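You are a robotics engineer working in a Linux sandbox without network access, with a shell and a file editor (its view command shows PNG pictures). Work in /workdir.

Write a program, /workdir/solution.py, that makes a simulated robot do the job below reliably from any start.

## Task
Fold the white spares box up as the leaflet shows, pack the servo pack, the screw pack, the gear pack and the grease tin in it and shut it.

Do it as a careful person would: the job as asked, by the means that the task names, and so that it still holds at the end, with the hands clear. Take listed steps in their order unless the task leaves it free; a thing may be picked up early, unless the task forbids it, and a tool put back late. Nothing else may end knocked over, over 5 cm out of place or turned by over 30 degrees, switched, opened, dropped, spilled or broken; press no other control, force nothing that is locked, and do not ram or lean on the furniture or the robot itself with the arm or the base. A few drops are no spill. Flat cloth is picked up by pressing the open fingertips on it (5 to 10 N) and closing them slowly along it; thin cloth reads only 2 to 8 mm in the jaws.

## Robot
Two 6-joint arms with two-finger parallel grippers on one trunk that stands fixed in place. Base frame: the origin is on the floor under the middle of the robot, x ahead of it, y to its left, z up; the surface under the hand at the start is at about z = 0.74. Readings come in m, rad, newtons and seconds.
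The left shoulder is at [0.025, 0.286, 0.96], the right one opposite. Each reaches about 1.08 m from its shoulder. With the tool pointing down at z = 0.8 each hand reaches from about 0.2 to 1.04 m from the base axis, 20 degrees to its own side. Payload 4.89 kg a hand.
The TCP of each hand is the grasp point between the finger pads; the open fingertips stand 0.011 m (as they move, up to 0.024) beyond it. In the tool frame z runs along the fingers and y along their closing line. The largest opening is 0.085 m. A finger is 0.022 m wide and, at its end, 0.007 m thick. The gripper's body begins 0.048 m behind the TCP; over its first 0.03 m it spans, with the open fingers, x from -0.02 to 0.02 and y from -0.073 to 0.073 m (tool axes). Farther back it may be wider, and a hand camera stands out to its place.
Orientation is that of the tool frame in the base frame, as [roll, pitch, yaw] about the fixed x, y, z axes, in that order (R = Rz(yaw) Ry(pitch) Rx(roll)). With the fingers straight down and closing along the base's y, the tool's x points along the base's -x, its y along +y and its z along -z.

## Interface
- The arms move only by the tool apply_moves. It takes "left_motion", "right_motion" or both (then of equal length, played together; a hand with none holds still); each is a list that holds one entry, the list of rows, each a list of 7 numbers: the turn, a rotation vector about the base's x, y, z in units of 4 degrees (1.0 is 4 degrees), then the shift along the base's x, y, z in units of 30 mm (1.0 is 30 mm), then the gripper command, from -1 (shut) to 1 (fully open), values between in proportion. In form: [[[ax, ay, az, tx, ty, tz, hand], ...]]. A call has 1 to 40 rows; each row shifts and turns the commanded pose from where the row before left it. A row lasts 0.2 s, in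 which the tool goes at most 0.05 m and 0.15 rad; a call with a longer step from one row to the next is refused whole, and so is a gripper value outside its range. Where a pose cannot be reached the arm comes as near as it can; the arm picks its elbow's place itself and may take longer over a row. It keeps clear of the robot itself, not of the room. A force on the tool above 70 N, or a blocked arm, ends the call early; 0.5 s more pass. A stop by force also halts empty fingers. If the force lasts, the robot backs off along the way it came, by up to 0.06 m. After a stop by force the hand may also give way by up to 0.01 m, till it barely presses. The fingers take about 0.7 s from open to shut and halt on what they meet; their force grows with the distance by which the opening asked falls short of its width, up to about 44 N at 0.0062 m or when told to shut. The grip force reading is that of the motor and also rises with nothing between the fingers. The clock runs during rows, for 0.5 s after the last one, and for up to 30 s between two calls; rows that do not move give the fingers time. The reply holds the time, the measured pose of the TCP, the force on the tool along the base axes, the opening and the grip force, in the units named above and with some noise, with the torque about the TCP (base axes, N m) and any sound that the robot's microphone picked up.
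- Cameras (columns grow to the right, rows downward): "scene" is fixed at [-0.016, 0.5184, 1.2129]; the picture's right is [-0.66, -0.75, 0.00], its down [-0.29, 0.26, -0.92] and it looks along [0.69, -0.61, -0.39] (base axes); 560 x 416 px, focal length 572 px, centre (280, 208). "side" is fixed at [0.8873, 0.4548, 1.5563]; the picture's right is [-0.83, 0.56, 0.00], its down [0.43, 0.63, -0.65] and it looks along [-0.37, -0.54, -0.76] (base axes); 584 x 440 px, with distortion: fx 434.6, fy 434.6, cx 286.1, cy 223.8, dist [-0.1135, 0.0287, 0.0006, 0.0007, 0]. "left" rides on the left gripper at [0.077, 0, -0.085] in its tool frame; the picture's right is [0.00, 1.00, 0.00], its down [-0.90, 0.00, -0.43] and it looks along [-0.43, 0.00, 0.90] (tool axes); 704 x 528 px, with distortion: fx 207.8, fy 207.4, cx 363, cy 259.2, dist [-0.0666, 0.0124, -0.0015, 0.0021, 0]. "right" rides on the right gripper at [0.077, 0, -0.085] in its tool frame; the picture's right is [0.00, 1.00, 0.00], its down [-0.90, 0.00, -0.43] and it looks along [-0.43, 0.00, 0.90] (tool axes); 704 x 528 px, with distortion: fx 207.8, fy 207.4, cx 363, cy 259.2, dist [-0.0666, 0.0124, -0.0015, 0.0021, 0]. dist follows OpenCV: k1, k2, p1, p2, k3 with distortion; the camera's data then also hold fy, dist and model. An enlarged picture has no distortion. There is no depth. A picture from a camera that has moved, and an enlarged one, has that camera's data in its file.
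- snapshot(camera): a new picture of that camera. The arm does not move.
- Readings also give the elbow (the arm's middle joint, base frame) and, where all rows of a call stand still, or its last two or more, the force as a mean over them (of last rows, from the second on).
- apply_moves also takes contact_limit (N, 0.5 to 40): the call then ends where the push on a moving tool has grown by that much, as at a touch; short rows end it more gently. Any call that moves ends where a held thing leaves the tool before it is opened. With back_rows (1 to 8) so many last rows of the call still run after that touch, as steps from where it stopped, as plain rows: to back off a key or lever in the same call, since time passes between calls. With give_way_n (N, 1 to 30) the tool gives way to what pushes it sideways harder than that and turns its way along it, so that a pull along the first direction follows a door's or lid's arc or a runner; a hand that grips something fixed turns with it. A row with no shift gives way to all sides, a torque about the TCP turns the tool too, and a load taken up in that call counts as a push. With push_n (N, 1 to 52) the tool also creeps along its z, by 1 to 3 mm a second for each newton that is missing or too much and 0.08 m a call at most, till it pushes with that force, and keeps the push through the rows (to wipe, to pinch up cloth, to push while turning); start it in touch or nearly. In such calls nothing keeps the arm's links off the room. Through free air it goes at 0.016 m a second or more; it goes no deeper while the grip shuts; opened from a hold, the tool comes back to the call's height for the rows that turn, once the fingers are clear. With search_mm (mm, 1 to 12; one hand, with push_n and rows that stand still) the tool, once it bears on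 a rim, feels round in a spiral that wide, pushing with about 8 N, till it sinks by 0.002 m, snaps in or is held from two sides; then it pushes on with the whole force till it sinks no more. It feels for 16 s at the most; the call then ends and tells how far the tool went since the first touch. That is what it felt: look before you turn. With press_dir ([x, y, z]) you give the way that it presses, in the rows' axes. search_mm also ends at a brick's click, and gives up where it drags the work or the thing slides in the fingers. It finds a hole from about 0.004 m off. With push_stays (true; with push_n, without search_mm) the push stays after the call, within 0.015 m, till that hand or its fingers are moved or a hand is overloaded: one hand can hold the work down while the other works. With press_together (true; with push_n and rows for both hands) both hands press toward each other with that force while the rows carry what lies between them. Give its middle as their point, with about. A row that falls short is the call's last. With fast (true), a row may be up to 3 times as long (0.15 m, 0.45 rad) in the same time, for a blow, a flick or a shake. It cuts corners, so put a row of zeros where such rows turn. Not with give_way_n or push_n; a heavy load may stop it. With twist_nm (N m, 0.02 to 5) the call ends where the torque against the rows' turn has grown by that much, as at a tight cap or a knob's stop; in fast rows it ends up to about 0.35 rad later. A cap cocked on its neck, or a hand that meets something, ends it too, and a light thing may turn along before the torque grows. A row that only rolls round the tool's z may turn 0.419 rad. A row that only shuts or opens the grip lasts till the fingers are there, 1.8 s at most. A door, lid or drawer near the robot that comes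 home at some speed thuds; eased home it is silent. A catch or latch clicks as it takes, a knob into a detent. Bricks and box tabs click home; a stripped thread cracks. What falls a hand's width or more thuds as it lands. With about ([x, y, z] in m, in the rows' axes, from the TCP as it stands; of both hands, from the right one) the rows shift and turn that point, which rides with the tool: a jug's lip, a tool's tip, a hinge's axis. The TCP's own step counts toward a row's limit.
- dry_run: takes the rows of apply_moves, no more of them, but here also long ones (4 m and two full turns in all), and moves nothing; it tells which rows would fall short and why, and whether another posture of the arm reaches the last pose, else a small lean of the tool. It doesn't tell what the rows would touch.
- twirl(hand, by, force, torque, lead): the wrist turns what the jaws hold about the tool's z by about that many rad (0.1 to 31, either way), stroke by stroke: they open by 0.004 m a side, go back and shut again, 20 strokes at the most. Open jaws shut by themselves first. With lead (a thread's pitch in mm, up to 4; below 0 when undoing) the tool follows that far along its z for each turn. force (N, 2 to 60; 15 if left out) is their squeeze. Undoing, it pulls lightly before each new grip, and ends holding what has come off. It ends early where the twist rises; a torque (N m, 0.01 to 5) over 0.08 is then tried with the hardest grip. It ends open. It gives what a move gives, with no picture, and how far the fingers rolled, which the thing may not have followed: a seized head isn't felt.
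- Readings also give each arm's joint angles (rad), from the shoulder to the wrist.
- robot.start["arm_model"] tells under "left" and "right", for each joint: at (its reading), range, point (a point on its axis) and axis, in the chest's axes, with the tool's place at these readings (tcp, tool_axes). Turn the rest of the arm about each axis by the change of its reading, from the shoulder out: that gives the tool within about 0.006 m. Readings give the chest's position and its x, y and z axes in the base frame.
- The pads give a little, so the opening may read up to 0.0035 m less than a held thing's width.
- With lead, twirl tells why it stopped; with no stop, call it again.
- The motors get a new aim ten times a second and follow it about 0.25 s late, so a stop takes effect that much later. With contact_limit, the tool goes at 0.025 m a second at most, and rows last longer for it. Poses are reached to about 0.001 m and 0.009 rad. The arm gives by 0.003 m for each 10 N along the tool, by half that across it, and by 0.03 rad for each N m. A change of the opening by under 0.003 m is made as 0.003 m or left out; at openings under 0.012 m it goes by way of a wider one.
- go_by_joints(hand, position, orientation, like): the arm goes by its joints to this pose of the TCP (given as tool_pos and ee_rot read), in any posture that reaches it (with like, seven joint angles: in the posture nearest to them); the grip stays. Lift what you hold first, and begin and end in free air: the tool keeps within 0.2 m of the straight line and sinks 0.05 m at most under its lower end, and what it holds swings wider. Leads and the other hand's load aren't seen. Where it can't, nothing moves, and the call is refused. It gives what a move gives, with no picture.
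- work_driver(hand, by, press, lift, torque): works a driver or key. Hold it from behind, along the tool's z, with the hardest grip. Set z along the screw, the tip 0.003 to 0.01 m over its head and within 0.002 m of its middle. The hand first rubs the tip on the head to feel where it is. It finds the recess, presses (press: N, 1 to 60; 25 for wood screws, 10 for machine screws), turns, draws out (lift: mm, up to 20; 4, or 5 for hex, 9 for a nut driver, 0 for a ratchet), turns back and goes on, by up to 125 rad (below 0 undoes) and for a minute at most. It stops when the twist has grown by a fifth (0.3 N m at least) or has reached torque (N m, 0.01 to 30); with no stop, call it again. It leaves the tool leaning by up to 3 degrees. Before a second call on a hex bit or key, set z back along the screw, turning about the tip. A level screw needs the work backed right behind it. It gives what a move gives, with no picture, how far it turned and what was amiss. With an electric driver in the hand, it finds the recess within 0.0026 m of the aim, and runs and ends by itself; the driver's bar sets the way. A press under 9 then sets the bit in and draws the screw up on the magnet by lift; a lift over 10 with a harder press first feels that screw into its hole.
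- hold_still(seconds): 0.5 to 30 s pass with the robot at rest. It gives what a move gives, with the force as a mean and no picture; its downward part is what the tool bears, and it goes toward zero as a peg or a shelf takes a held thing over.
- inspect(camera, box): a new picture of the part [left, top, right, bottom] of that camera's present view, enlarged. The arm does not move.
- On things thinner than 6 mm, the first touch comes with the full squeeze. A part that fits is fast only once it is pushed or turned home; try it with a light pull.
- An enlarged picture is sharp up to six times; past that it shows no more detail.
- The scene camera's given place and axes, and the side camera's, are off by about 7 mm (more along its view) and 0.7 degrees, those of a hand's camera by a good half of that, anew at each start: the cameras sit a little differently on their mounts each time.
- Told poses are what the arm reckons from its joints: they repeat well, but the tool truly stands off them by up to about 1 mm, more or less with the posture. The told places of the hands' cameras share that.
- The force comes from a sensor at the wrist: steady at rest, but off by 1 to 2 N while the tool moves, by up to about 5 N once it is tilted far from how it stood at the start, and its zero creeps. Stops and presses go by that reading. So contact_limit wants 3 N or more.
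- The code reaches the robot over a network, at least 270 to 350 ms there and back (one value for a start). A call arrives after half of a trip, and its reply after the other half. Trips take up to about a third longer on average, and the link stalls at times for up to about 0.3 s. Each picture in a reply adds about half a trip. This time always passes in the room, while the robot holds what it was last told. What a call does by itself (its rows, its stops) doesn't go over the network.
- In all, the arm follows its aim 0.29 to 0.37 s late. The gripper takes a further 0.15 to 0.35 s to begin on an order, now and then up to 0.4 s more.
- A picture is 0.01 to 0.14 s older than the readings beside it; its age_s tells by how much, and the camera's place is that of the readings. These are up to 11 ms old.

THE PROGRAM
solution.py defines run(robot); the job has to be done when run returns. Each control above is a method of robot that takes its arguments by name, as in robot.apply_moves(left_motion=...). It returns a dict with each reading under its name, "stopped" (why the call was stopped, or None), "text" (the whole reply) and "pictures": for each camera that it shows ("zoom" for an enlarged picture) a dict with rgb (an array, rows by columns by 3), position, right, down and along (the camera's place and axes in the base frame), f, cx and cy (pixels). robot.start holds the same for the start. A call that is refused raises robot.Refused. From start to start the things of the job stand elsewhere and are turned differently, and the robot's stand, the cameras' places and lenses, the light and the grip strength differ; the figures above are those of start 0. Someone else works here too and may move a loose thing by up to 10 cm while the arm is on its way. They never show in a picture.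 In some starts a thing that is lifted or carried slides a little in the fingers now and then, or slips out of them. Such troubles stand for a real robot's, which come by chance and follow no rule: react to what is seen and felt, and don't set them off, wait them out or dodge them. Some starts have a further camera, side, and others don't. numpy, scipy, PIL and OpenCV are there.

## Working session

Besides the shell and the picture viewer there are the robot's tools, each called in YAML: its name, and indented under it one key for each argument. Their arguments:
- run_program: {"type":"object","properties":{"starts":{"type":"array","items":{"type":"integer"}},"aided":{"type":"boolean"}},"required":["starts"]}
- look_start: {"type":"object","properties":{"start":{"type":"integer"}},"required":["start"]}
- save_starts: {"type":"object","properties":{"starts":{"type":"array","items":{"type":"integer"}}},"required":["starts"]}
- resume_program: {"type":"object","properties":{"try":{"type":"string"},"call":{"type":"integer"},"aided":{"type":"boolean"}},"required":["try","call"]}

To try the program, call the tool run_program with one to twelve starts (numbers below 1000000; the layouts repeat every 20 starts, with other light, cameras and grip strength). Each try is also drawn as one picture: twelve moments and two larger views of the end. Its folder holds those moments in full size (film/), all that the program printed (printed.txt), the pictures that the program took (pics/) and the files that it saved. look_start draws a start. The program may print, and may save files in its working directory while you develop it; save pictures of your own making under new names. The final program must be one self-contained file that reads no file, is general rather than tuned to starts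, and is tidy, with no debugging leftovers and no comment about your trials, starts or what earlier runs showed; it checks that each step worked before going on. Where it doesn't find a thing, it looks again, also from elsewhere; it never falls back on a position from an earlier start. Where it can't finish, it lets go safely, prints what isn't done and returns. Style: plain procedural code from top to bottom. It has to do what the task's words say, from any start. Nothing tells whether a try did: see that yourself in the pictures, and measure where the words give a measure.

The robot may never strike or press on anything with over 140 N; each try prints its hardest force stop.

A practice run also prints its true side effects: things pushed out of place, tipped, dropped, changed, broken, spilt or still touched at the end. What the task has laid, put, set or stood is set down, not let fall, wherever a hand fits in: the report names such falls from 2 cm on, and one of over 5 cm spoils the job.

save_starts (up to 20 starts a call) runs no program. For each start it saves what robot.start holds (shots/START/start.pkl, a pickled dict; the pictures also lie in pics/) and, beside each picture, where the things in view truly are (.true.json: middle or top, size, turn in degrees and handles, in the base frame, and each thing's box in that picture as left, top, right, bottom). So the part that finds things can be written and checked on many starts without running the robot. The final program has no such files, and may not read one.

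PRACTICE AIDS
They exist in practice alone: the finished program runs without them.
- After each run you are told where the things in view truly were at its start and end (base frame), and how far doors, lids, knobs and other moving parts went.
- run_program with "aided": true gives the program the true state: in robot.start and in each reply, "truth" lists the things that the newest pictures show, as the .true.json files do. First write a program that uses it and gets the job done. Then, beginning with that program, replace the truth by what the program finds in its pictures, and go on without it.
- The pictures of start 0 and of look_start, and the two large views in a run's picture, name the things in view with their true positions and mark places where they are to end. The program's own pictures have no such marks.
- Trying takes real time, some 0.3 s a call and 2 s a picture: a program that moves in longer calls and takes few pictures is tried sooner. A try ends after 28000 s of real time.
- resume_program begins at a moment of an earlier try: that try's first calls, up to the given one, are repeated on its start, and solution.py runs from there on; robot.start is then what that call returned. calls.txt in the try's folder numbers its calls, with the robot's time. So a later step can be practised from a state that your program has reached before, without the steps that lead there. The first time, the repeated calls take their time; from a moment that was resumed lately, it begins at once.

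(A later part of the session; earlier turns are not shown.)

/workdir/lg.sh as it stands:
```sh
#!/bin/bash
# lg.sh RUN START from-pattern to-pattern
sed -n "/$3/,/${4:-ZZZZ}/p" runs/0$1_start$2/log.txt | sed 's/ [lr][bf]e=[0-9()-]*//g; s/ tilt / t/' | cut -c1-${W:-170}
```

run_program:
  starts: [5,8,9,15,10,13,14,16]
  aided: true

```text
start 5: the program ran to its end; ended at 860 s after 311 calls; force stops 0; side effects: none; picture: runs/045_start5/film.png
truly, at the start (base frame, m): white spares box middle [0.66, 0.072, 0.741], turned -72.0 degrees; servo pack middle [0.683, 0.345, 0.75], turned 20.0 degrees; white spares box inside top [0.662, 0.072, 0.743], turned -72.0 degrees; screw pack middle [0.572, -0.14, 0.748], turned -67.0 degrees; gear pack middle [0.51, 0.227, 0.748], turned 13.0 degrees; grease tin middle [0.744, -0.197, 0.748], turned -71.0 degrees; white spares box right front ear middle [0.611, -0.058, 0.741], turned to -0.0 degrees (shut 90.0, open 0.0); white spares box right side middle [0.694, -0.03, 0.741], turned to -0.0 degrees (shut 90.0, open 0.0); white spares box left side middle [0.626, 0.173, 0.741], turned to -0.0 degrees (shut 90.0, open 0.0); white spares box left back ear middle [0.709, 0.2, 0.741], turned to 0.0 degrees (shut 90.0, open 0.0); white spares box right back ear middle [0.776, -0.003, 0.741], turned to 0.0 degrees (shut 90.0, open 0.0); white spares box left front ear middle [0.543, 0.146, 0.741], turned to -0.0 degrees (shut 90.0, open 0.0); white spares box front wall middle [0.577, 0.044, 0.741], turned to -0.0 degrees (shut 90.0, open 0.0); white spares box wall top middle [0.55, 0.035, 0.741], turned to -0.0 degrees (shut 90.0, open 0.0); white spares box inner wall middle [0.523, 0.026,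 0.741], turned to -0.0 degrees (shut 90.0, open 0.0); white spares box left lid wing middle [0.793, 0.217, 0.741], turned to 0.0 degrees (shut 90.0, open 0.0)
truly, at the end (base frame, m): white spares box middle [0.541, 0.04, 0.741], turned -92.0 degrees; servo pack middle [0.522, 0.07, 0.753], turned -91.0 degrees; white spares box inside top [0.542, 0.04, 0.743], turned -92.0 degrees; screw pack middle [0.564, 0.07, 0.751], turned -91.0 degrees; gear pack middle [0.518, 0.004, 0.751], turned 88.0 degrees; grease tin middle [0.56, 0.007, 0.751], turned -74.0 degrees; white spares box right back ear middle [0.598, -0.014, 0.767], turned to 89.5 degrees (shut 90.0, open 0.0); white spares box left back ear middle [0.601, 0.092, 0.767], turned to 89.6 degrees (shut 90.0, open 0.0); white spares box left lid wing middle [0.548, 0.118, 0.771], turned to 88.6 degrees (shut 90.0, open 0.0); white spares box right lid wing middle [0.544, -0.037, 0.772], turned to 88.2 degrees (shut 90.0, open 0.0); white spares box left side middle [0.543, 0.122, 0.767], turned to 89.7 degrees (shut 90.0, open 0.0); white spares box right side middle [0.538, -0.041, 0.767], turned to 89.6 degrees (shut 90.0, open 0.0); white spares box back wall middle [0.603, 0.039, 0.767], turned to 87.6 degrees (shut 90.0, open 0.0); white spares box lid middle [0.548, 0.04, 0.79], turned to 94.6 degrees (shut 90.0, open 0.0); white spares box left front ear middle [0.484, 0.094, 0.767], turned to 89.6 degrees (shut 90.0, open 0.0); white spares box right front ear middle [0.481, -0.01, 0.767], turned to 89.6 degrees (shut 90.0, open 0.0)
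truly, parts that move: white spares box right front ear turns from 90 (shut) to 0 (open) degrees: -0 at the start, -44.8 to 152 on the way, 89.6 at the end; white spares box right side turns from 90 (shut) to 0 (open) degrees: -0 at the start, -0 to 152.6 on the way, 89.6 at the end; white spares box left side turns from 90 (shut) to 0 (open) degrees: -0 at the start, -0 to 150.7 on the way, 89.7 at the end; white spares box left back ear turns from 90 (shut) to 0 (open) degrees: 0 at the start, -37.7 to 150.9 on the way, 89.6 at the end; white spares box right back ear turns from 90 (shut) to 0 (open) degrees: 0 at the start, -45.2 to 152.9 on the way, 89.5 at the end; white spares box left front ear turns from 90 (shut) to 0 (open) degrees: -0 at the start, -37.3 to 151.5 on the way, 89.6 at the end; white spares box front wall turns from 90 (shut) to 0 (open) degrees: -0 at the start, -0 to 90.5 on the way, 89.5 at the end; white spares box wall top turns from 90 (shut) to 0 (open) degrees: -0 at the start, -0.4 to 85.2 on the way, 82.3 at the end
The box is folded, packed and shut.

start 8: the program ran to its end; ended at 656 s after 235 calls; force stops 0; side effects: none; picture: runs/045_start8/film.png
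truly, at the start (base frame, m): white spares box middle [0.578, 0.034, 0.741], turned -57.0 degrees; servo pack middle [0.531, 0.259, 0.75], turned -169.0 degrees; white spares box inside top [0.579, 0.035, 0.743], turned -57.0 degrees; screw pack middle [0.502, -0.236, 0.748], turned -50.0 degrees; gear pack middle [0.701, 0.315, 0.748], turned 55.0 degrees; grease tin middle [0.418, -0.159, 0.748], turned -2.0 degrees; white spares box right front ear middle [0.562, -0.104, 0.741], turned to -0.0 degrees (shut 90.0, open 0.0); white spares box right side middle [0.636, -0.056, 0.741], turned to -0.0 degrees (shut 90.0, open 0.0); white spares box wall top middle [0.48, -0.029, 0.741], turned to -0.0 degrees (shut 90.0, open 0.0); white spares box front wall middle [0.504, -0.014, 0.741], turned to -0.0 degrees (shut 90.0, open 0.0); white spares box inner wall middle [0.456, -0.045, 0.741], turned to -0.0 degrees (shut 90.0, open 0.0); white spares box right back ear middle [0.708, -0.009, 0.741], turned to 0.0 degrees (shut 90.0, open 0.0); ring bearing middle [0.5, -0.385, 0.745], turned -90.0 degrees; turntable middle [0.62, -0.415, 0.766], turned -90.0 degrees; white spares box back wall middle [0.651, 0.081, 0.741], turned to -0.0 degrees (shut 90.0, open 0.0); white spares box left front ear middle [0.446, 0.076, 0.741], turned to -0.0 degrees (shut 90.0, open 0.0)
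truly, at the end (base frame, m): white spares box middle [0.538, 0.049, 0.741], turned -88.0 degrees; servo pack middle [0.531, 0.259, 0.75], turned -169.0 degrees; white spares box inside top [0.54, 0.05, 0.743], turned -88.0 degrees; screw pack middle [0.502, -0.236, 0.748], turned -50.0 degrees; gear pack middle [0.701, 0.315, 0.748], turned 55.0 degrees; grease tin middle [0.409, -0.17, 0.748], turned -2.0 degrees; white spares box left lid wing middle [0.677, 0.132, 0.818], turned to 89.6 degrees (shut 90.0, open 0.0); white spares box right lid wing middle [0.684, -0.022, 0.818], turned to 89.8 degrees (shut 90.0, open 0.0); white spares box lid flap middle [0.738, 0.058, 0.855], turned to 45.4 degrees (shut 90.0, open 0.0); white spares box lid middle [0.689, 0.056, 0.801], turned to 3.7 degrees (shut 90.0, open 0.0); white spares box right side middle [0.542, -0.032, 0.767], turned to 88.9 degrees (shut 90.0, open 0.0); white spares box left side middle [0.535, 0.131, 0.767], turned to 88.9 degrees (shut 90.0, open 0.0); white spares box left back ear middle [0.597, 0.106, 0.768], turned to 83.5 degrees (shut 90.0, open 0.0); white spares box right back ear middle [0.602, -0.002, 0.768], turned to 83.5 degrees (shut 90.0, open 0.0); white spares box right front ear middle [0.48, -0.006, 0.768], turned to 86.5 degrees (shut 90.0, open 0.0); white spares box inner wall middle [0.471, 0.047, 0.793], turned to 71.4 degrees (shut 90.0, open 0.0)
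truly, parts that move: white spares box right front ear turns from 90 (shut) to 0 (open) degrees: -0 at the start, -47.4 to 152.6 on the way, 86.5 at the end; white spares box right side turns from 90 (shut) to 0 (open) degrees: -0 at the start, -0 to 153.3 on the way, 88.9 at the end; white spares box wall top turns from 90 (shut) to 0 (open) degrees: -0 at the start, -0 to 86.1 on the way, 46.9 at the end; white spares box front wall turns from 90 (shut) to 0 (open) degrees: -0 at the start, -0.1 to 90.6 on the way, 52.1 at the end; white spares box inner wall turns from 90 (shut) to 0 (open) degrees: -0 at the start, -0 to 129.7 on the way, 71.4 at the end; white spares box right back ear turns from 90 (shut) to 0 (open) degrees: 0 at the start, -47.8 to 151.7 on the way, 83.5 at the end; white spares box back wall turns from 90 (shut) to 0 (open) degrees: -0 at the start, -1.1 to 51.5 on the way, 31.8 at the end; white spares box left front ear turns from 90 (shut) to 0 (open) degrees: -0 at the start, -44.3 to 153 on the way, 86.5 at the end
Not done: fold the box, pack the servo pack, pack the screw pack, pack the gear pack, pack the grease tin, shut the lid (the box is not seen where it should be).

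start 9: the program ran to its end; ended at 832 s after 312 calls; force stops 0; side effects: none; picture: runs/045_start9/film.png
truly, at the start (base frame, m): white spares box middle [0.561, -0.042, 0.741], turned -76.0 degrees; servo pack middle [0.404, 0.194, 0.75], turned 105.0 degrees; white spares box inside top [0.562, -0.042, 0.743], turned -76.0 degrees; screw pack middle [0.419, -0.263, 0.748], turned -115.0 degrees; gear pack middle [0.562, 0.16, 0.748], turned -43.0 degrees; grease tin middle [0.413, -0.344, 0.748], turned 119.0 degrees; turntable middle [0.62, -0.515, 0.766], turned -90.0 degrees; large servo middle [0.675, -0.605, 0.76], turned -90.0 degrees; ring bearing middle [0.5, -0.485, 0.745], turned -90.0 degrees; base motor middle [0.49, -0.57, 0.755], turned -90.0 degrees; white spares box left back ear middle [0.619, 0.082, 0.741], turned to 0.0 degrees (shut 90.0, open 0.0); white spares box left lid wing middle [0.705, 0.092, 0.741], turned to 0.0 degrees (shut 90.0, open 0.0); white spares box left side middle [0.535, 0.062, 0.741], turned to -0.0 degrees (shut 90.0, open 0.0); white spares box right side middle [0.587, -0.146, 0.741], turned to -0.0 degrees (shut 90.0, open 0.0); white spares box left front ear middle [0.45, 0.04, 0.741], turned to -0.0 degrees (shut 90.0, open 0.0); hobby arm leaflet middle [0.864, -0.73, 0.873], turned -90.0 degrees
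truly, at the end (base frame, m): white spares box middle [0.524, 0.042, 0.741], turned -91.0 degrees; servo pack middle [0.503, 0.075, 0.753], turned 90.0 degrees; white spares box inside top [0.526, 0.042, 0.743], turned -91.0 degrees; screw pack middle [0.548, 0.073, 0.751], turned -92.0 degrees; gear pack middle [0.501, 0.01, 0.751], turned 89.0 degrees; white spares box right back ear middle [0.582, -0.012, 0.767], turned to 89.6 degrees (shut 90.0, open 0.0); white spares box left back ear middle [0.584, 0.094, 0.767], turned to 89.6 degrees (shut 90.0, open 0.0); white spares box left lid wing middle [0.53, 0.119, 0.772], turned to 88.6 degrees (shut 90.0, open 0.0); white spares box right lid wing middle [0.528, -0.035, 0.772], turned to 88.6 degrees (shut 90.0, open 0.0); white spares box left side middle [0.526, 0.124, 0.767], turned to 89.6 degrees (shut 90.0, open 0.0); white spares box right side middle [0.523, -0.04, 0.767], turned to 89.6 degrees (shut 90.0, open 0.0); white spares box back wall middle [0.587, 0.041, 0.767], turned to 87.6 degrees (shut 90.0, open 0.0); white spares box lid middle [0.531, 0.042, 0.791], turned to 94.1 degrees (shut 90.0, open 0.0); white spares box left front ear middle [0.467, 0.095, 0.767], turned to 89.6 degrees (shut 90.0, open 0.0); white spares box wall top middle [0.466, 0.043, 0.793], turned to 81.8 degrees (shut 90.0, open 0.0); white spares box lid flap middle [0.474, 0.043, 0.768], turned to 85.6 degrees (shut 90.0, open 0.0)
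truly, parts that move: white spares box left back ear turns from 90 (shut) to 0 (open) degrees: 0 at the start, -38.9 to 151.6 on the way, 89.6 at the end; white spares box left lid wing turns from 90 (shut) to 0 (open) degrees: 0 at the start, 0 to 117.8 on the way, 88.6 at the end; white spares box left side turns from 90 (shut) to 0 (open) degrees: -0 at the start, -0 to 150.9 on the way, 89.6 at the end; white spares box right side turns from 90 (shut) to 0 (open) degrees: -0 at the start, -0 to 152.5 on the way, 89.6 at the end; white spares box left front ear turns from 90 (shut) to 0 (open) degrees: -0 at the start, -38.5 to 150.9 on the way, 89.6 at the end; white spares box right front ear turns from 90 (shut) to 0 (open) degrees: -0 at the start, -44.4 to 151.3 on the way, 89.6 at the end; white spares box right back ear turns from 90 (shut) to 0 (open) degrees: 0 at the start, -44.8 to 152.4 on the way, 89.6 at the end; white spares box front wall turns from 90 (shut) to 0 (open) degrees: -0 at the start, -0 to 90.5 on the way, 89.5 at the end
The box is folded, packed and shut.

start 15: the program ran to its end; ended at 961 s after 368 calls; force stops 0; side effects: none; picture: runs/045_start15/film.png
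truly, at the start (base frame, m): white spares box middle [0.622, -0.037, 0.741], turned -58.0 degrees; servo pack middle [0.447, 0.124, 0.75], turned 81.0 degrees; white spares box inside top [0.623, -0.036, 0.743], turned -58.0 degrees; screw pack middle [0.82, -0.202, 0.748], turned -120.0 degrees; gear pack middle [0.64, 0.171, 0.748], turned 144.0 degrees; grease tin middle [0.899, -0.06, 0.748], turned -143.0 degrees; box leaflet middle [0.852, 0.23, 0.883], turned -45.0 degrees; white spares box right front ear middle [0.604, -0.174, 0.741], turned to -0.0 degrees (shut 90.0, open 0.0); white spares box left lid wing middle [0.718, 0.135, 0.741], turned to 0.0 degrees (shut 90.0, open 0.0); white spares box right side middle [0.678, -0.128, 0.741], turned to -0.0 degrees (shut 90.0, open 0.0); white spares box inner wall middle [0.499, -0.113, 0.741], turned to -0.0 degrees (shut 90.0, open 0.0); white spares box wall top middle [0.523, -0.098, 0.741], turned to -0.0 degrees (shut 90.0, open 0.0); white spares box front wall middle [0.548, -0.083, 0.741], turned to -0.0 degrees (shut 90.0, open 0.0); white spares box left back ear middle [0.639, 0.1, 0.741], turned to 0.0 degrees (shut 90.0, open 0.0); white spares box lid flap middle [0.831, 0.093, 0.741], turned to 0.0 degrees (shut 90.0, open 0.0); white spares box right back ear middle [0.752, -0.082, 0.741], turned to 0.0 degrees (shut 90.0, open 0.0)
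truly, at the end (base frame, m): white spares box middle [0.523, 0.041, 0.741], turned -90.0 degrees; servo pack middle [0.502, 0.071, 0.753], turned 89.0 degrees; white spares box inside top [0.524, 0.041, 0.743], turned -90.0 degrees; screw pack middle [0.547, 0.07, 0.751], turned -90.0 degrees; gear pack middle [0.501, 0.005, 0.751], turned 90.0 degrees; grease tin middle [0.545, 0.01, 0.751], turned -144.0 degrees; white spares box right back ear middle [0.581, -0.012, 0.767], turned to 89.6 degrees (shut 90.0, open 0.0); white spares box left back ear middle [0.581, 0.094, 0.767], turned to 89.6 degrees (shut 90.0, open 0.0); white spares box right lid wing middle [0.527, -0.036, 0.772], turned to 88.7 degrees (shut 90.0, open 0.0); white spares box left lid wing middle [0.528, 0.119, 0.772], turned to 88.9 degrees (shut 90.0, open 0.0); white spares box right side middle [0.522, -0.04, 0.767], turned to 89.6 degrees (shut 90.0, open 0.0); white spares box left side middle [0.523, 0.123, 0.767], turned to 89.6 degrees (shut 90.0, open 0.0); white spares box lid middle [0.53, 0.041, 0.791], turned to 94.2 degrees (shut 90.0, open 0.0); white spares box back wall middle [0.585, 0.041, 0.767], turned to 87.6 degrees (shut 90.0, open 0.0); white spares box right front ear middle [0.464, -0.011, 0.767], turned to 89.6 degrees (shut 90.0, open 0.0); white spares box left front ear middle [0.464, 0.094, 0.767], turned to 89.6 degrees (shut 90.0, open 0.0)
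truly, parts that move: white spares box right front ear turns from 90 (shut) to 0 (open) degrees: -0 at the start, -34.1 to 152.1 on the way, 89.6 at the end; white spares box left lid wing turns from 90 (shut) to 0 (open) degrees: 0 at the start, 0 to 118.5 on the way, 88.9 at the end; white spares box right side turns from 90 (shut) to 0 (open) degrees: -0 at the start, -0 to 149.9 on the way, 89.6 at the end; white spares box inner wall turns from 90 (shut) to 0 (open) degrees: -0 at the start, -0 to 132.9 on the way, 98.3 at the end; white spares box wall top turns from 90 (shut) to 0 (open) degrees: -0 at the start, -0 to 84.3 on the way, 80.8 at the end; white spares box front wall turns from 90 (shut) to 0 (open) degrees: -0 at the start, -0.1 to 90.6 on the way, 89.5 at the end; white spares box left back ear turns from 90 (shut) to 0 (open) degrees: 0 at the start, -45.9 to 153.7 on the way, 89.6 at the end; white spares box lid flap turns from 90 (shut) to 0 (open) degrees: 0 at the start, 0 to 101.8 on the way, 85.6 at the end
The box is folded, packed and shut.

start 10: the program ran to its end; ended at 830 s after 310 calls; force stops 0; side effects: none; picture: runs/045_start10/film.png
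truly, at the start (base frame, m): white spares box middle [0.631, -0.005, 0.741], turned -80.0 degrees; servo pack middle [0.577, 0.193, 0.75], turned -156.0 degrees; white spares box inside top [0.633, -0.005, 0.743], turned -80.0 degrees; screw pack middle [0.559, -0.298, 0.748], turned -46.0 degrees; gear pack middle [0.662, 0.198, 0.748], turned 17.0 degrees; grease tin middle [0.714, -0.187, 0.748], turned 173.0 degrees; white spares box right front ear middle [0.563, -0.125, 0.741], turned to -0.0 degrees (shut 90.0, open 0.0); white spares box right side middle [0.649, -0.111, 0.741], turned to -0.0 degrees (shut 90.0, open 0.0); ring bearing middle [0.6, -0.435, 0.745], turned -90.0 degrees; white spares box right back ear middle [0.735, -0.096, 0.741], turned to 0.0 degrees (shut 90.0, open 0.0); turntable middle [0.72, -0.465, 0.766], turned -90.0 degrees; white spares box front wall middle [0.545, -0.02, 0.741], turned to -0.0 degrees (shut 90.0, open 0.0); white spares box left back ear middle [0.699, 0.115, 0.741], turned to 0.0 degrees (shut 90.0, open 0.0); white spares box wall top middle [0.517, -0.024, 0.741], turned to -0.0 degrees (shut 90.0, open 0.0); base motor middle [0.59, -0.52, 0.755], turned -90.0 degrees; white spares box inner wall middle [0.489, -0.029, 0.741], turned to -0.0 degrees (shut 90.0, open 0.0)
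truly, at the end (base frame, m): white spares box middle [0.543, 0.046, 0.741], turned -89.0 degrees; servo pack middle [0.522, 0.078, 0.753], turned -89.0 degrees; white spares box inside top [0.545, 0.046, 0.743], turned -89.0 degrees; screw pack middle [0.565, 0.075, 0.751], turned -89.0 degrees; gear pack middle [0.522, 0.012, 0.751], turned 90.0 degrees; grease tin middle [0.567, 0.012, 0.751], turned 172.0 degrees; white spares box right back ear middle [0.602, -0.006, 0.767], turned to 89.4 degrees (shut 90.0, open 0.0); white spares box left back ear middle [0.601, 0.1, 0.767], turned to 89.5 degrees (shut 90.0, open 0.0); white spares box right lid wing middle [0.549, -0.032, 0.772], turned to 88.0 degrees (shut 90.0, open 0.0); white spares box left lid wing middle [0.547, 0.124, 0.772], turned to 88.1 degrees (shut 90.0, open 0.0); white spares box right side middle [0.544, -0.036, 0.767], turned to 89.6 degrees (shut 90.0, open 0.0); white spares box left side middle [0.542, 0.128, 0.767], turned to 89.6 degrees (shut 90.0, open 0.0); white spares box lid middle [0.55, 0.046, 0.79], turned to 94.4 degrees (shut 90.0, open 0.0); white spares box back wall middle [0.606, 0.047, 0.767], turned to 87.6 degrees (shut 90.0, open 0.0); white spares box right front ear middle [0.486, -0.007, 0.767], turned to 89.6 degrees (shut 90.0, open 0.0); white spares box left front ear middle [0.484, 0.098, 0.767], turned to 89.6 degrees (shut 90.0, open 0.0)
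truly, parts that move: white spares box right front ear turns from 90 (shut) to 0 (open) degrees: -0 at the start, -46.6 to 152.5 on the way, 89.6 at the end; white spares box right side turns from 90 (shut) to 0 (open) degrees: -0 at the start, -0 to 153 on the way, 89.6 at the end; white spares box right back ear turns from 90 (shut) to 0 (open) degrees: 0 at the start, -47 to 153.1 on the way, 89.4 at the end; white spares box front wall turns from 90 (shut) to 0 (open) degrees: -0 at the start, -0 to 90.5 on the way, 89.4 at the end; white spares box left back ear turns from 90 (shut) to 0 (open) degrees: 0 at the start, -40.8 to 150.8 on the way, 89.5 at the end; white spares box wall top turns from 90 (shut) to 0 (open) degrees: -0 at the start, -0.5 to 86.1 on the way, 85.9 at the end; white spares box inner wall turns from 90 (shut) to 0 (open) degrees: -0 at the start, -0.3 to 109.8 on the way, 93.2 at the end; white spares box left side turns from 90 (shut) to 0 (open) degrees: -0 at the start, -0 to 151.4 on the way, 89.6 at the end
The box is folded, packed and shut.

start 13: the program ran to its end; ended at 819 s after 289 calls; force stops 0; side effects: none; picture: runs/045_start13/film.png
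truly, at the start (base frame, m): white spares box middle [0.594, -0.001, 0.741], turned -74.0 degrees; servo pack middle [0.587, 0.229, 0.75], turned -20.0 degrees; white spares box inside top [0.596, 0.0, 0.743], turned -74.0 degrees; screw pack middle [0.496, -0.22, 0.748], turned 167.0 degrees; gear pack middle [0.77, 0.228, 0.748], turned -52.0 degrees; grease tin middle [0.619, -0.229, 0.748], turned -100.0 degrees; white spares box left side middle [0.565, 0.102, 0.741], turned to -0.0 degrees (shut 90.0, open 0.0); white spares box left back ear middle [0.648, 0.126, 0.741], turned to 0.0 degrees (shut 90.0, open 0.0); white spares box left front ear middle [0.481, 0.078, 0.741], turned to -0.0 degrees (shut 90.0, open 0.0); white spares box left lid wing middle [0.733, 0.139, 0.741], turned to 0.0 degrees (shut 90.0, open 0.0); white spares box right side middle [0.624, -0.103, 0.741], turned to -0.0 degrees (shut 90.0, open 0.0); white spares box right front ear middle [0.54, -0.128, 0.741], turned to -0.0 degrees (shut 90.0, open 0.0); white spares box right back ear middle [0.708, -0.079, 0.741], turned to 0.0 degrees (shut 90.0, open 0.0); white spares box back wall middle [0.678, 0.024, 0.741], turned to -0.0 degrees (shut 90.0, open 0.0); turntable middle [0.67, -0.515, 0.766], turned -90.0 degrees; ring bearing middle [0.55, -0.485, 0.745], turned -90.0 degrees
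truly, at the end (base frame, m): white spares box middle [0.522, 0.047, 0.741], turned -91.0 degrees; servo pack middle [0.5, 0.081, 0.753], turned 90.0 degrees; white spares box inside top [0.523, 0.047, 0.743], turned -91.0 degrees; screw pack middle [0.544, 0.076, 0.751], turned 89.0 degrees; gear pack middle [0.5, 0.014, 0.751], turned -91.0 degrees; grease tin middle [0.544, 0.013, 0.751], turned -101.0 degrees; white spares box right back ear middle [0.579, -0.007, 0.767], turned to 89.5 degrees (shut 90.0, open 0.0); white spares box left back ear middle [0.581, 0.099, 0.767], turned to 89.6 degrees (shut 90.0, open 0.0); white spares box left lid wing middle [0.528, 0.125, 0.771], turned to 88.6 degrees (shut 90.0, open 0.0); white spares box right lid wing middle [0.525, -0.03, 0.771], turned to 88.3 degrees (shut 90.0, open 0.0); white spares box left side middle [0.523, 0.129, 0.767], turned to 89.7 degrees (shut 90.0, open 0.0); white spares box right side middle [0.52, -0.034, 0.767], turned to 89.7 degrees (shut 90.0, open 0.0); white spares box back wall middle [0.584, 0.046, 0.767], turned to 87.7 degrees (shut 90.0, open 0.0); white spares box lid middle [0.529, 0.047, 0.79], turned to 95.0 degrees (shut 90.0, open 0.0); white spares box left front ear middle [0.464, 0.101, 0.767], turned to 89.6 degrees (shut 90.0, open 0.0); white spares box right front ear middle [0.462, -0.004, 0.767], turned to 89.6 degrees (shut 90.0, open 0.0)
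truly, parts that move: white spares box left side turns from 90 (shut) to 0 (open) degrees: -0 at the start, -0 to 152.4 on the way, 89.7 at the end; white spares box left back ear turns from 90 (shut) to 0 (open) degrees: 0 at the start, -44.5 to 152.9 on the way, 89.6 at the end; white spares box left front ear turns from 90 (shut) to 0 (open) degrees: -0 at the start, -44.1 to 151.3 on the way, 89.6 at the end; white spares box left lid wing turns from 90 (shut) to 0 (open) degrees: 0 at the start, 0 to 118.8 on the way, 88.6 at the end; white spares box right side turns from 90 (shut) to 0 (open) degrees: -0 at the start, -0 to 152.9 on the way, 89.7 at the end; white spares box right front ear turns from 90 (shut) to 0 (open) degrees: -0 at the start, -46.1 to 151.5 on the way, 89.6 at the end; white spares box right back ear turns from 90 (shut) to 0 (open) degrees: 0 at the start, -46.5 to 152.8 on the way, 89.5 at the end; white spares box back wall turns from 90 (shut) to 0 (open) degrees: -0 at the start, -0.5 to 90.5 on the way, 87.7 at the end
The box is folded, packed and shut.

start 14: the program ran to its end; ended at 908 s after 337 calls; force stops 0; side effects: none; picture: runs/045_start14/film.png
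truly, at the start (base frame, m): white spares box middle [0.522, -0.01, 0.741], turned -100.0 degrees; servo pack middle [0.729, 0.175, 0.75], turned -23.0 degrees; white spares box inside top [0.524, -0.01, 0.743], turned -100.0 degrees; screw pack middle [0.396, -0.177, 0.748], turned -82.0 degrees; gear pack middle [0.625, 0.203, 0.748], turned 49.0 degrees; grease tin middle [0.613, -0.224, 0.748], turned 167.0 degrees; white spares box right back ear middle [0.589, -0.13, 0.741], turned to 0.0 degrees (shut 90.0, open 0.0); white spares box right side middle [0.503, -0.115, 0.741], turned to -0.0 degrees (shut 90.0, open 0.0); white spares box right lid wing middle [0.675, -0.134, 0.741], turned to 0.0 degrees (shut 90.0, open 0.0); ring bearing middle [0.5, -0.435, 0.745], turned -90.0 degrees; white spares box right front ear middle [0.417, -0.1, 0.741], turned to -0.0 degrees (shut 90.0, open 0.0); turntable middle [0.62, -0.465, 0.766], turned -90.0 degrees; white spares box back wall middle [0.608, -0.025, 0.741], turned to -0.0 degrees (shut 90.0, open 0.0); white spares box left back ear middle [0.626, 0.08, 0.741], turned to 0.0 degrees (shut 90.0, open 0.0); white spares box left side middle [0.541, 0.096, 0.741], turned to -0.0 degrees (shut 90.0, open 0.0); white spares box lid middle [0.689, -0.039, 0.741], turned to -0.0 degrees (shut 90.0, open 0.0)
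truly, at the end (base frame, m): white spares box middle [0.524, 0.046, 0.741], turned -91.0 degrees; servo pack middle [0.503, 0.076, 0.753], turned 89.0 degrees; white spares box inside top [0.526, 0.046, 0.743], turned -91.0 degrees; screw pack middle [0.548, 0.074, 0.751], turned -92.0 degrees; gear pack middle [0.501, 0.013, 0.751], turned 88.0 degrees; grease tin middle [0.544, 0.011, 0.751], turned 166.0 degrees; white spares box right back ear middle [0.581, -0.009, 0.767], turned to 89.6 degrees (shut 90.0, open 0.0); white spares box left back ear middle [0.584, 0.098, 0.767], turned to 89.6 degrees (shut 90.0, open 0.0); white spares box left lid wing middle [0.531, 0.123, 0.772], turned to 88.9 degrees (shut 90.0, open 0.0); white spares box right lid wing middle [0.527, -0.032, 0.772], turned to 88.6 degrees (shut 90.0, open 0.0); white spares box left side middle [0.526, 0.127, 0.767], turned to 89.6 degrees (shut 90.0, open 0.0); white spares box right side middle [0.522, -0.036, 0.767], turned to 89.6 degrees (shut 90.0, open 0.0); white spares box back wall middle [0.587, 0.044, 0.767], turned to 87.6 degrees (shut 90.0, open 0.0); white spares box lid middle [0.531, 0.046, 0.791], turned to 94.1 degrees (shut 90.0, open 0.0); white spares box left front ear middle [0.467, 0.099, 0.767], turned to 89.6 degrees (shut 90.0, open 0.0); white spares box right front ear middle [0.465, -0.005, 0.767], turned to 89.6 degrees (shut 90.0, open 0.0)
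truly, parts that move: white spares box right back ear turns from 90 (shut) to 0 (open) degrees: 0 at the start, -42.5 to 151.7 on the way, 89.6 at the end; white spares box right side turns from 90 (shut) to 0 (open) degrees: -0 at the start, -0 to 151.9 on the way, 89.6 at the end; white spares box right lid wing turns from 90 (shut) to 0 (open) degrees: 0 at the start, 0 to 117.8 on the way, 88.6 at the end; white spares box right front ear turns from 90 (shut) to 0 (open) degrees: -0 at the start, -42.1 to 152.5 on the way, 89.6 at the end; white spares box back wall turns from 90 (shut) to 0 (open) degrees: -0 at the start, -1.1 to 90.5 on the way, 87.6 at the end; white spares box left back ear turns from 90 (shut) to 0 (open) degrees: 0 at the start, -42.1 to 150.9 on the way, 89.6 at the end; white spares box left side turns from 90 (shut) to 0 (open) degrees: -0 at the start, -0 to 151.7 on the way, 89.6 at the end; white spares box lid turns from 90 (shut) to 0 (open) degrees: -0 at the start, -0.1 to 94.1 on the way, 94.1 at the end
The box is folded, packed and shut.

start 16: the program ran to its end; ended at 800 s after 302 calls; force stops 0; side effects: none; picture: runs/045_start16/film.png
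truly, at the start (base frame, m): white spares box middle [0.573, 0.023, 0.741], turned -58.0 degrees; servo pack middle [0.714, 0.28, 0.75], turned 173.0 degrees; white spares box inside top [0.575, 0.024, 0.743], turned -58.0 degrees; screw pack middle [0.686, -0.258, 0.748], turned -156.0 degrees; gear pack middle [0.507, 0.199, 0.748], turned -90.0 degrees; grease tin middle [0.662, -0.158, 0.748], turned -166.0 degrees; white spares box left lid wing middle [0.67, 0.194, 0.741], turned to 0.0 degrees (shut 90.0, open 0.0); white spares box right front ear middle [0.555, -0.114, 0.741], turned to -0.0 degrees (shut 90.0, open 0.0); white spares box lid flap middle [0.783, 0.152, 0.741], turned to 0.0 degrees (shut 90.0, open 0.0); white spares box lid middle [0.717, 0.111, 0.741], turned to -0.0 degrees (shut 90.0, open 0.0); white spares box right side middle [0.629, -0.069, 0.741], turned to -0.0 degrees (shut 90.0, open 0.0); white spares box left back ear middle [0.591, 0.159, 0.741], turned to 0.0 degrees (shut 90.0, open 0.0); white spares box wall top middle [0.474, -0.038, 0.741], turned to -0.0 degrees (shut 90.0, open 0.0); white spares box inner wall middle [0.45, -0.053, 0.741], turned to -0.0 degrees (shut 90.0, open 0.0); white spares box front wall middle [0.499, -0.023, 0.741], turned to -0.0 degrees (shut 90.0, open 0.0); white spares box back wall middle [0.648, 0.068, 0.741], turned to -0.0 degrees (shut 90.0, open 0.0)
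truly, at the end (base frame, m): white spares box middle [0.488, 0.047, 0.741], turned -89.0 degrees; servo pack middle [0.464, 0.077, 0.753], turned 90.0 degrees; white spares box inside top [0.489, 0.047, 0.743], turned -89.0 degrees; screw pack middle [0.686, -0.258, 0.748], turned -156.0 degrees; gear pack middle [0.47, 0.22, 0.748], turned -90.0 degrees; grease tin middle [0.662, -0.158, 0.748], turned -166.0 degrees; white spares box left lid wing middle [0.628, 0.126, 0.82], turned to 88.9 degrees (shut 90.0, open 0.0); white spares box right lid wing middle [0.629, -0.028, 0.82], turned to 88.8 degrees (shut 90.0, open 0.0); white spares box lid flap middle [0.685, 0.05, 0.858], turned to 46.2 degrees (shut 90.0, open 0.0); white spares box lid middle [0.637, 0.049, 0.803], turned to 3.8 degrees (shut 90.0, open 0.0); white spares box right side middle [0.489, -0.035, 0.767], turned to 89.4 degrees (shut 90.0, open 0.0); white spares box left side middle [0.487, 0.129, 0.767], turned to 90.2 degrees (shut 90.0, open 0.0); white spares box right back ear middle [0.549, -0.005, 0.767], turned to 84.5 degrees (shut 90.0, open 0.0); white spares box left back ear middle [0.547, 0.101, 0.767], turned to 85.9 degrees (shut 90.0, open 0.0); white spares box right front ear middle [0.428, -0.006, 0.767], turned to 86.8 degrees (shut 90.0, open 0.0); white spares box inner wall middle [0.42, 0.046, 0.793], turned to 76.3 degrees (shut 90.0, open 0.0)
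truly, parts that move: white spares box left lid wing turns from 90 (shut) to 0 (open) degrees: 0 at the start, 0 to 117.5 on the way, 88.9 at the end; white spares box right front ear turns from 90 (shut) to 0 (open) degrees: -0 at the start, -37 to 151.6 on the way, 86.8 at the end; white spares box lid flap turns from 90 (shut) to 0 (open) degrees: 0 at the start, 0 to 52.1 on the way, 46.2 at the end; white spares box lid turns from 90 (shut) to 0 (open) degrees: -0 at the start, -0 to 3.8 on the way, 3.8 at the end; white spares box right side turns from 90 (shut) to 0 (open) degrees: -0 at the start, -0 to 150.6 on the way, 89.4 at the end; white spares box left back ear turns from 90 (shut) to 0 (open) degrees: 0 at the start, -44 to 152.8 on the way, 85.9 at the end; white spares box wall top turns from 90 (shut) to 0 (open) degrees: -0 at the start, -0.6 to 81.8 on the way, 42.1 at the end; white spares box inner wall turns from 90 (shut) to 0 (open) degrees: -0 at the start, -1.1 to 128.5 on the way, 76.3 at the end
Not done: pack the servo pack, pack the screw pack, pack the gear pack, pack the grease tin, shut the lid (the servo pack cannot be reached).
```

```bash
cd /workdir; for s in 8 16; do echo "--- $s"; ./lg.sh 45 $s "stage 7"; done; for s in 5 9 15 10 13 14; do echo "--- $s"; ./lg.sh 45 $s "stage 7" "stage 8" | grep -E "pinched box|squeezed box|click box|edge|look"; ./lg.sh 45 $s "stage 11" "stage 13" | grep look; done
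```

```text
--- 8
== stage 7 fold_front call 115 t 335.2
bear [-1.4 -1.4 22.1]
  confirm 0.74 [ 0.2  0.3 -0. ]
  edge off -0.3 felt 13.3
  end 6.4
  pinched 3.2
#130 pinched box [-0.1  1.7  0.4] t0 fw=5 iw=72 ls=92 rs=91 wt=13
#133 front up box [-0.1  1.6  0.4] t0 fw=38 iw=36 ls=89 rs=86 wt=4
#138 over box [-0.2  1.2  0.6] t0 fw=90 iw=124 ls=89 rs=85 wt=16
#144 27 box [-2.9 -1.2  0.2] t1 fw=90 iw=130 ls=89 rs=87 wt=22
  squeezed 16.4
#147 squeezed box [-3.1 -2.7  0.1] t1 bw=-1 fw=91 iw=126 ls=89 rs=88 wt=47
bear [-0.7 -0.9 29.5]
  clicks 0
#153 click box [-3.2 -1.7  0.6] t0 fw=89 iw=101 ls=89 rs=88 wt=72
bear [ 0.7  2.8 34.7]
  >> #159 heard: click, click
  clicks 2
#161 click box [-3.   0.5  0.2] t1 fw=90 iw=98 ls=89 rs=89 wt=83
#166 look [531.1  47.5 -87.9] 0.80  err [ 0.2 -0.5  0.2] fw=90(90) wt=83(82) iw=97(98) ls=95(89) rs=95(89)
== stage 8 fold_wing 1 call 166 t 455.5
bear [-2.2 -2.1 21. ]
  confirm 0.68 [ 0.   0.6 -0.1]
  edge off -0.8 felt 7.9
  end 7.4
#181 look [531.   48.5 -87.8] 0.80  err [ 0.6 -0.4  0.1] fw=90 wt=83 iw=97 ls=95(89) rs=95(89) rlw=94(90)
== stage 9 fold_wing -1 call 181 t 502.4
bear [-1.1  2.5 18.1]
  confirm 0.71 [ 0.  -0.5  0. ]
  edge off -0.8 felt 8.0
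  end 6.9
#196 look [530.9  47.4 -87.7] 0.77  err [ 0.7 -0.6  0.1] fw=90 wt=83 iw=97 ls=95(89) llw=94(90) rs=95(89) rlw=94(90)
== stage 10 fold_flap call 196 t 549.5
bear [-1.2 -0.4 20.3]
  confirm 0.68 [ 0.1  0.5 -0.1]
  edge off -1.0 felt 6.0
  end 5.6
#210 look [529.4  49.7 -88.5] 0.79  err [ 0.5 -0.4  0.1] fw=90 wt=83 iw=97 flap=46(46) ls=95(89) llw=94(90) rs=95(89) rlw=94(90)
== stage 11 fold_back_wall call 210 t 590.1
#220 look [529.9  47.7 -89.2] 0.59  err [ 0.5 -0.5  0.2] fw=90(90) wt=83(71) iw=97(108) bw=36(34) flap=46(45) ls=95(88) llw=94(90) rs=95(88) rlw=94(90)
== stage 12 level_roll call 220 t 624.8
bear [ 0.2  1.2 25. ]
#228 look [544.1  50.3 -87.9] 0.40  err [ 0.6 -5.7  0.2] fw=90(52) wt=83(47) iw=97(71) bw=36(32) flap=46(45) ls=95(89) llw=94(90) rs=95(89) rlw=94(90)
#228 look [544.1  50.3 -87.9] 0.40 searched  fw=90 wt=83 iw=97 bw=36 flap=46 ls=95 llw=94 rs=95 rlw=94
#232 look [537.2  49.8 -87.1] 0.45  err [ 0.4  1.1 -0.5] fw=90 wt=83 iw=97(71) bw=36 flap=46(45) ls=95(89) llw=94(90) rs=95(89) rlw=94(90)
#232 look [537.2  49.8 -87.1] 0.44 searched  fw=90 wt=83 iw=97 bw=36 flap=46 ls=95 llw=94 rs=95 rlw=94
Not done: fold the box, pack the servo pack, pack the screw pack, pack the gear pack, pack the grease tin, shut the lid (the box is not seen where it should be).
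#233 failed box [-1.7  8.5  1.6] t0 flap=45 iw=71 lid=4 llw=90 ls=89 rlw=90 rs=89
--- 16
== stage 7 fold_front call 115 t 341.8
bear [-2.4  0.  21.5]
  confirm 0.76 [0.2 0.3 0. ]
  edge off -0.7 felt 10.6
  end 4.7
  pinched 3.2
#130 pinched box [0.3 1.9 0.5] t0 fw=5 iw=70 ls=92 rs=91 wt=15
#133 front up box [0.3 1.6 0.7] t0 fw=41 iw=27 ls=89 rs=86 wt=7
#138 over box [-0.   1.9  1.3] t0 fw=90 iw=121 ls=90 rs=85 wt=18
#144 27 box [-2.3 -1.5  0.2] t1 bw=-1 fw=90 iw=128 ls=90 rs=87 wt=23
  squeezed 11.3
#147 squeezed box [-2.3 -0.5  0.2] t1 bw=-1 fw=91 iw=123 ls=90 rs=88 wt=56
bear [-0.1 -1.1 29.6]
  clicks 0
#153 click box [-2.8 -2.2  0.7] t0 fw=89 iw=100 ls=90 rs=88 wt=73
bear [ 1.4  2.6 31. ]
  >> #159 heard: click, click
  clicks 2
#161 click box [-1.8 -1.  -0.2] t0 fw=90 iw=99 ls=90 rs=89 wt=82
#166 look [528.9  47.  -89. ] 0.80  err [ 0.7 -0.2  0.3] fw=90(90) wt=83(81) iw=97(98) ls=95(90) rs=94(89)
== stage 8 fold_wing 1 call 166 t 462.8
bear [-0.1 -0.7 19.8]
  confirm 0.77 [ 0.2  0.3 -0. ]
  edge off -0.8 felt 7.5
  end 5.1
#181 look [528.8  47.9 -88.9] 0.74  err [ 1.1 -0.2 -0. ] fw=90 wt=83 iw=97(98) ls=95(90) rs=94(89) rlw=93(89)
== stage 9 fold_wing -1 call 181 t 510.6
bear [ 0.7  2.5 18.4]
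  confirm 0.62 [-0.1 -0.7  0. ]
  edge off -1.3 felt 7.6
  end 6.7
#196 look [528.5  46.3 -88.9] 0.75  err [ 0.6 -0.3  0.2] fw=90 wt=83 iw=97(98) ls=95(90) llw=93(89) rs=94(89) rlw=93(89)
== stage 10 fold_flap call 196 t 559.6
bear [-2.1 -0.7 20.6]
  confirm 0.72 [ 0.2  0.3 -0. ]
  edge off -0.9 felt 7.6
  end 5.3
#210 look [527.2  48.9 -89.6] 0.78  err [ 1.1 -0.   0.4] fw=90 wt=83 iw=97(98) flap=48(46) ls=95(90) llw=93(89) rs=94(89) rlw=93(89)
== stage 11 fold_back_wall call 210 t 601.8
#220 look [486.   48.9 -89.7] 0.56  err [1.3 8.3 0.4] fw=90(87) wt=83(58) iw=97(92) bw=37(35) flap=48(46) ls=95(88) llw=93(89) rs=94(88) rlw=93(89)
== stage 12 level_roll call 220 t 637.5
bear [ 1.   1.7 22.7]
#228 look [490.8  48.  -89.6] 0.44  err [ 0.6 -3.1  0.3] fw=90(52) wt=83(45) iw=97(76) bw=37(33) flap=48(46) ls=95(90) llw=93(89) rs=94(90) rlw=93(89)
#228 look [490.8  48.  -89.6] 0.44 searched  fw=90 wt=83 iw=97 bw=37 flap=48 ls=95 llw=93 rs=94 rlw=93
#232 look [486.6  48.  -89.8] 0.53  err [0.7 1.2 0.6] fw=90 wt=83 iw=97(76) bw=37 flap=48(46) ls=95(90) llw=93(89) rs=94(90) rlw=93(89)
== stage 13 pack servo pack call 232 t 661.7
#235  thing servo pack [715. 282. 172.] 0.79 err [-1. -2.  1.] ('left', 90, 0) 22
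  gripped 52.0
  carried servo pack [ 465.5   76.9 -269.8] False 42.8
#240  thing servo pack None 0.79 
#247 look [490.8  48.  -89.6] 0.44  err [ 0.7 -3.   0.4] fw=90 wt=83 iw=97(76) bw=37(33) flap=48(46) ls=95(90) llw=93(89) rs=94(90) rlw=93(89)
#247 look [490.8  48.  -89.6] 0.44 searched  fw=90 wt=83 iw=97 bw=37 flap=48 ls=95 llw=93 rs=94 rlw=93
#251 look [486.4  48.2 -89.9] 0.50  err [1.  1.5 0.6] fw=90 wt=83 iw=97(76) bw=37 flap=48(46) ls=95(90) llw=93(89) rs=94(90) rlw=93(89)
#254  thing servo pack [637. 284. 156.] 0.78 err [-1.  0.  1.] ('left', 90, 0) 22
  gripped 52.0
  carried servo pack [637. 284. 156.] True 52.0
#263  thing servo pack [637. 284. 156.] 0.79 err [-1. -1.  1.]
#266 look [490.7  48.  -89.7] 0.41  err [ 0.7 -2.9  0.4] fw=90(52) wt=83(42) iw=97(76) bw=37(33) flap=48(46) ls=95(90) llw=93(89) rs=94(89) rlw=93(89)
#266 look [490.7  48.  -89.7] 0.42 searched  fw=90 wt=83 iw=97 bw=37 flap=48 ls=95 llw=93 rs=94 rlw=93
#270 look [486.6  48.2 -89.9] 0.51  err [0.9 1.3 0.6] fw=90 wt=83 iw=97(76) bw=37 flap=48(46) ls=95(90) llw=93(89) rs=94(89) rlw=93(89)
#273  thing servo pack [637. 284. 156.] 0.79 err [-1. -1.  1.] ('left', 90, 0) 22
  gripped 52.0
  carried servo pack [ 465.5   77.1 -269.9] True 52.0
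#280  thing servo pack None 0.24 
#295 look [490.8  48.  -89.6] 0.42  err [ 0.6 -3.1  0.3] fw=90(52) wt=83(42) iw=97(76) bw=37(33) flap=48(46) ls=95(90) llw=93(89) rs=94(89) rlw=93(89)
#295 look [490.8  48.  -89.6] 0.42 searched  fw=90 wt=83 iw=97 bw=37 flap=48 ls=95 llw=93 rs=94 rlw=93
#299 look [486.6  47.9 -89.7] 0.52  err [0.7 1.3 0.4] fw=90 wt=83 iw=97(76) bw=37 flap=48(46) ls=95(90) llw=93(89) rs=94(89) rlw=93(89)
Not done: pack the servo pack, pack the screw pack, pack the gear pack, pack the grease tin, shut the lid (the servo pack cannot be reached).
#300 failed box [0.7 1.3 0.4] t0 flap=46 iw=76 lid=4 llw=89 ls=90 rlw=89 rs=89
--- 5
  edge off -0.2 felt 7.3
#140 pinched box [-1.6  0.9  0.3] t0 fw=10 iw=15 ls=91 rs=91 wt=60
#158 squeezed box [-1.3 -0.5  0.1] t0 fw=90 iw=111 ls=91 rs=91 wt=69
#164 click box [ 1.  -0.5 -1.2] t1 fw=90 iw=94 ls=91 rs=91 wt=85
#169 look [544.6  36.7 -89.9] 0.89  err [-1.4  0.   0.1] fw=90(90) wt=83(85) iw=97(94) ls=94(91) rs=95(91)
#223 look [542.2  40.  -90.7] 0.69  err [-1.1  0.1 -0.1] fw=90(90) wt=83(81) iw=97(98) bw=33(34) flap=46(46) ls=94(89) llw=93(90) rs=95(90) rlw=93(89)
#231 look [540.9  39.7 -90.8] 0.63  err [-1.1  0.2 -0. ] fw=90(90) wt=83(83) iw=97(96) bw=33(33) flap=46(46) ls=94(89) llw=93(90) rs=95(90) rlw=93(89)
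--- 9
  edge off 5.6 felt 27.6
  edge off -1.2 felt 9.3
#141 pinched box [-0.3  2.   0.3] t0 fw=8 iw=18 ls=91 rs=91 wt=58
#159 squeezed box [-0.8  0.9  0.2] t0 fw=90 iw=110 ls=91 rs=91 wt=70
#165 click box [ 1.1  0.5 -0.4] t0 fw=90 iw=96 ls=91 rs=91 wt=84
#170 look [527.8  38.6 -89.4] 0.87  err [-0.1  0.6 -0.2] fw=90(90) wt=83(84) iw=97(96) ls=94(91) rs=95(91)
#224 look [525.7  42.2 -90.3] 0.65  err [-0.1  0.7 -0. ] fw=90(90) wt=83(81) iw=97(98) bw=33(33) flap=49(47) ls=94(89) llw=93(89) rs=95(89) rlw=93(89)
#232 look [525.4  42.1 -90.4] 0.58  err [-0.2  0.1  0. ] fw=90(90) wt=83(82) iw=97(97) bw=33(33) flap=49(47) ls=94(89) llw=93(89) rs=95(89) rlw=93(89)
--- 15
  edge off -1.3 felt 10.7
#139 pinched box [0.5 3.  0.2] t0 fw=9 iw=61 ls=91 rs=90 wt=18
#156 squeezed box [-2.3 -0.2  0.3] t1 bw=-2 fw=90 iw=121 ls=91 rs=89 wt=58
#162 click box [-1.5 -0.9  0.2] t0 fw=89 iw=103 ls=91 rs=89 wt=71
#170 click box [-1.1 -0.2 -0.2] t0 fw=90 iw=96 ls=91 rs=89 wt=84
#175 look [526.9  37.5 -89. ] 0.80  err [ 0.4  0.7 -0. ] fw=90(90) wt=83(83) iw=97(96) ls=95(91) rs=93(89)
#254 look [523.1  42.1 -90. ] 0.53  err [ 0.3  0.6 -0. ] fw=90(90) wt=83(71) iw=97(108) bw=37(35) flap=50(46) ls=95(89) llw=93(89) rs=93(89) rlw=93(89)
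#262 look [522.5  42.  -90.1] 0.52  err [0.1 0.7 0.1] fw=90(90) wt=83(81) iw=97(98) bw=37(35) flap=50(46) ls=95(89) llw=93(89) rs=93(89) rlw=93(89)
--- 10
  edge off -1.2 felt 8.3
#139 pinched box [-0.8  1.5  0.4] t0 fw=8 iw=21 ls=91 rs=91 wt=60
#157 squeezed box [-2.4  0.2 -0.1] t0 fw=90 iw=110 ls=90 rs=90 wt=70
#163 click box [-2.4  0.2 -0.1] t0 fw=90 iw=94 ls=90 rs=90 wt=85
#168 look [545.   44.  -87.8] 0.85  err [-0.3  0.8 -0. ] fw=90(90) wt=83(85) iw=97(94) ls=94(90) rs=94(90)
#222 look [543.7  45.8 -89.1] 0.59  err [-0.3  0.5 -0.1] fw=90(90) wt=83(78) iw=97(101) bw=36(34) flap=48(47) ls=94(89) llw=92(88) rs=94(90) rlw=93(89)
#230 look [543.4  45.7 -89.2] 0.58  err [-0.2  0.9  0. ] fw=90(89) wt=83(86) iw=97(93) bw=36(34) flap=48(47) ls=94(89) llw=92(88) rs=94(90) rlw=93(89)
--- 13
  edge off -1.8 felt 6.7
#117 pinched box [-0.9  1.7  0.1] t0 fw=10 iw=18 ls=91 rs=91 wt=61
#134 squeezed box [-3.6 -0.1  0.2] t0 fw=90 iw=110 ls=90 rs=90 wt=71
#140 click box [-2.6 -0.3  0.2] t0 fw=90 iw=94 ls=90 rs=90 wt=85
#145 look [525.6  44.9 -88.9] 0.74  err [-0.2  1.3 -0.3] fw=90(90) wt=83(85) iw=97(94) ls=95(90) rs=95(90)
#199 look [522.9  48.5 -89.8] 0.56  err [-0.3  0.8 -0.2] fw=90(90) wt=83(74) iw=97(105) bw=38(35) flap=49(47) ls=95(89) llw=94(89) rs=95(89) rlw=93(90)
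#207 look [521.8  48.  -90.2] 0.49  err [-0.3  0.6 -0.2] fw=90(90) wt=83(83) iw=97(96) bw=38(35) flap=49(47) ls=95(89) llw=94(89) rs=95(89) rlw=93(90)
--- 14
  edge off -0.9 felt 12.1
#139 pinched box [-0.6  2.8  0.7] t0 fw=6 iw=68 ls=91 rs=91 wt=16
#156 squeezed box [-2.5  0.5  0.1] t1 fw=91 iw=122 ls=90 rs=88 wt=57
#162 click box [-3.1 -0.6  0.6] t0 fw=90 iw=108 ls=90 rs=88 wt=70
#170 click box [-2.4 -0.8 -0.1] t1 fw=90 iw=94 ls=90 rs=89 wt=86
#175 look [528.1  43.6 -89.7] 0.80  err [-0.   0.2  0.2] fw=90(90) wt=83(85) iw=97(94) ls=95(90) rs=95(89)
#229 look [526.9  45.8 -90.8] 0.58  err [-0.1 -0.1  0. ] fw=90(90) wt=83(71) iw=97(108) bw=37(34) flap=47(47) ls=95(88) llw=94(89) rs=95(89) rlw=93(89)
#237 look [525.7  45.4 -90.9] 0.42  err [ 0.2 -0.1 -0.1] fw=90(90) wt=83(80) iw=97(99) bw=37(32) flap=47(47) ls=95(89) llw=94(89) rs=95(89) rlw=93(89)
#237 look [525.7  45.4 -90.9] 0.42 searched  fw=90 wt=83 iw=97 bw=37 flap=47 ls=95 llw=94 rs=95 rlw=93
#241 look [524.3  45.1 -91. ] 0.62  err [-0.2  1.3 -0. ] fw=90 wt=83(80) iw=97 bw=37 flap=47(47) ls=95(89) llw=94(89) rs=95(89) rlw=93(89)
```

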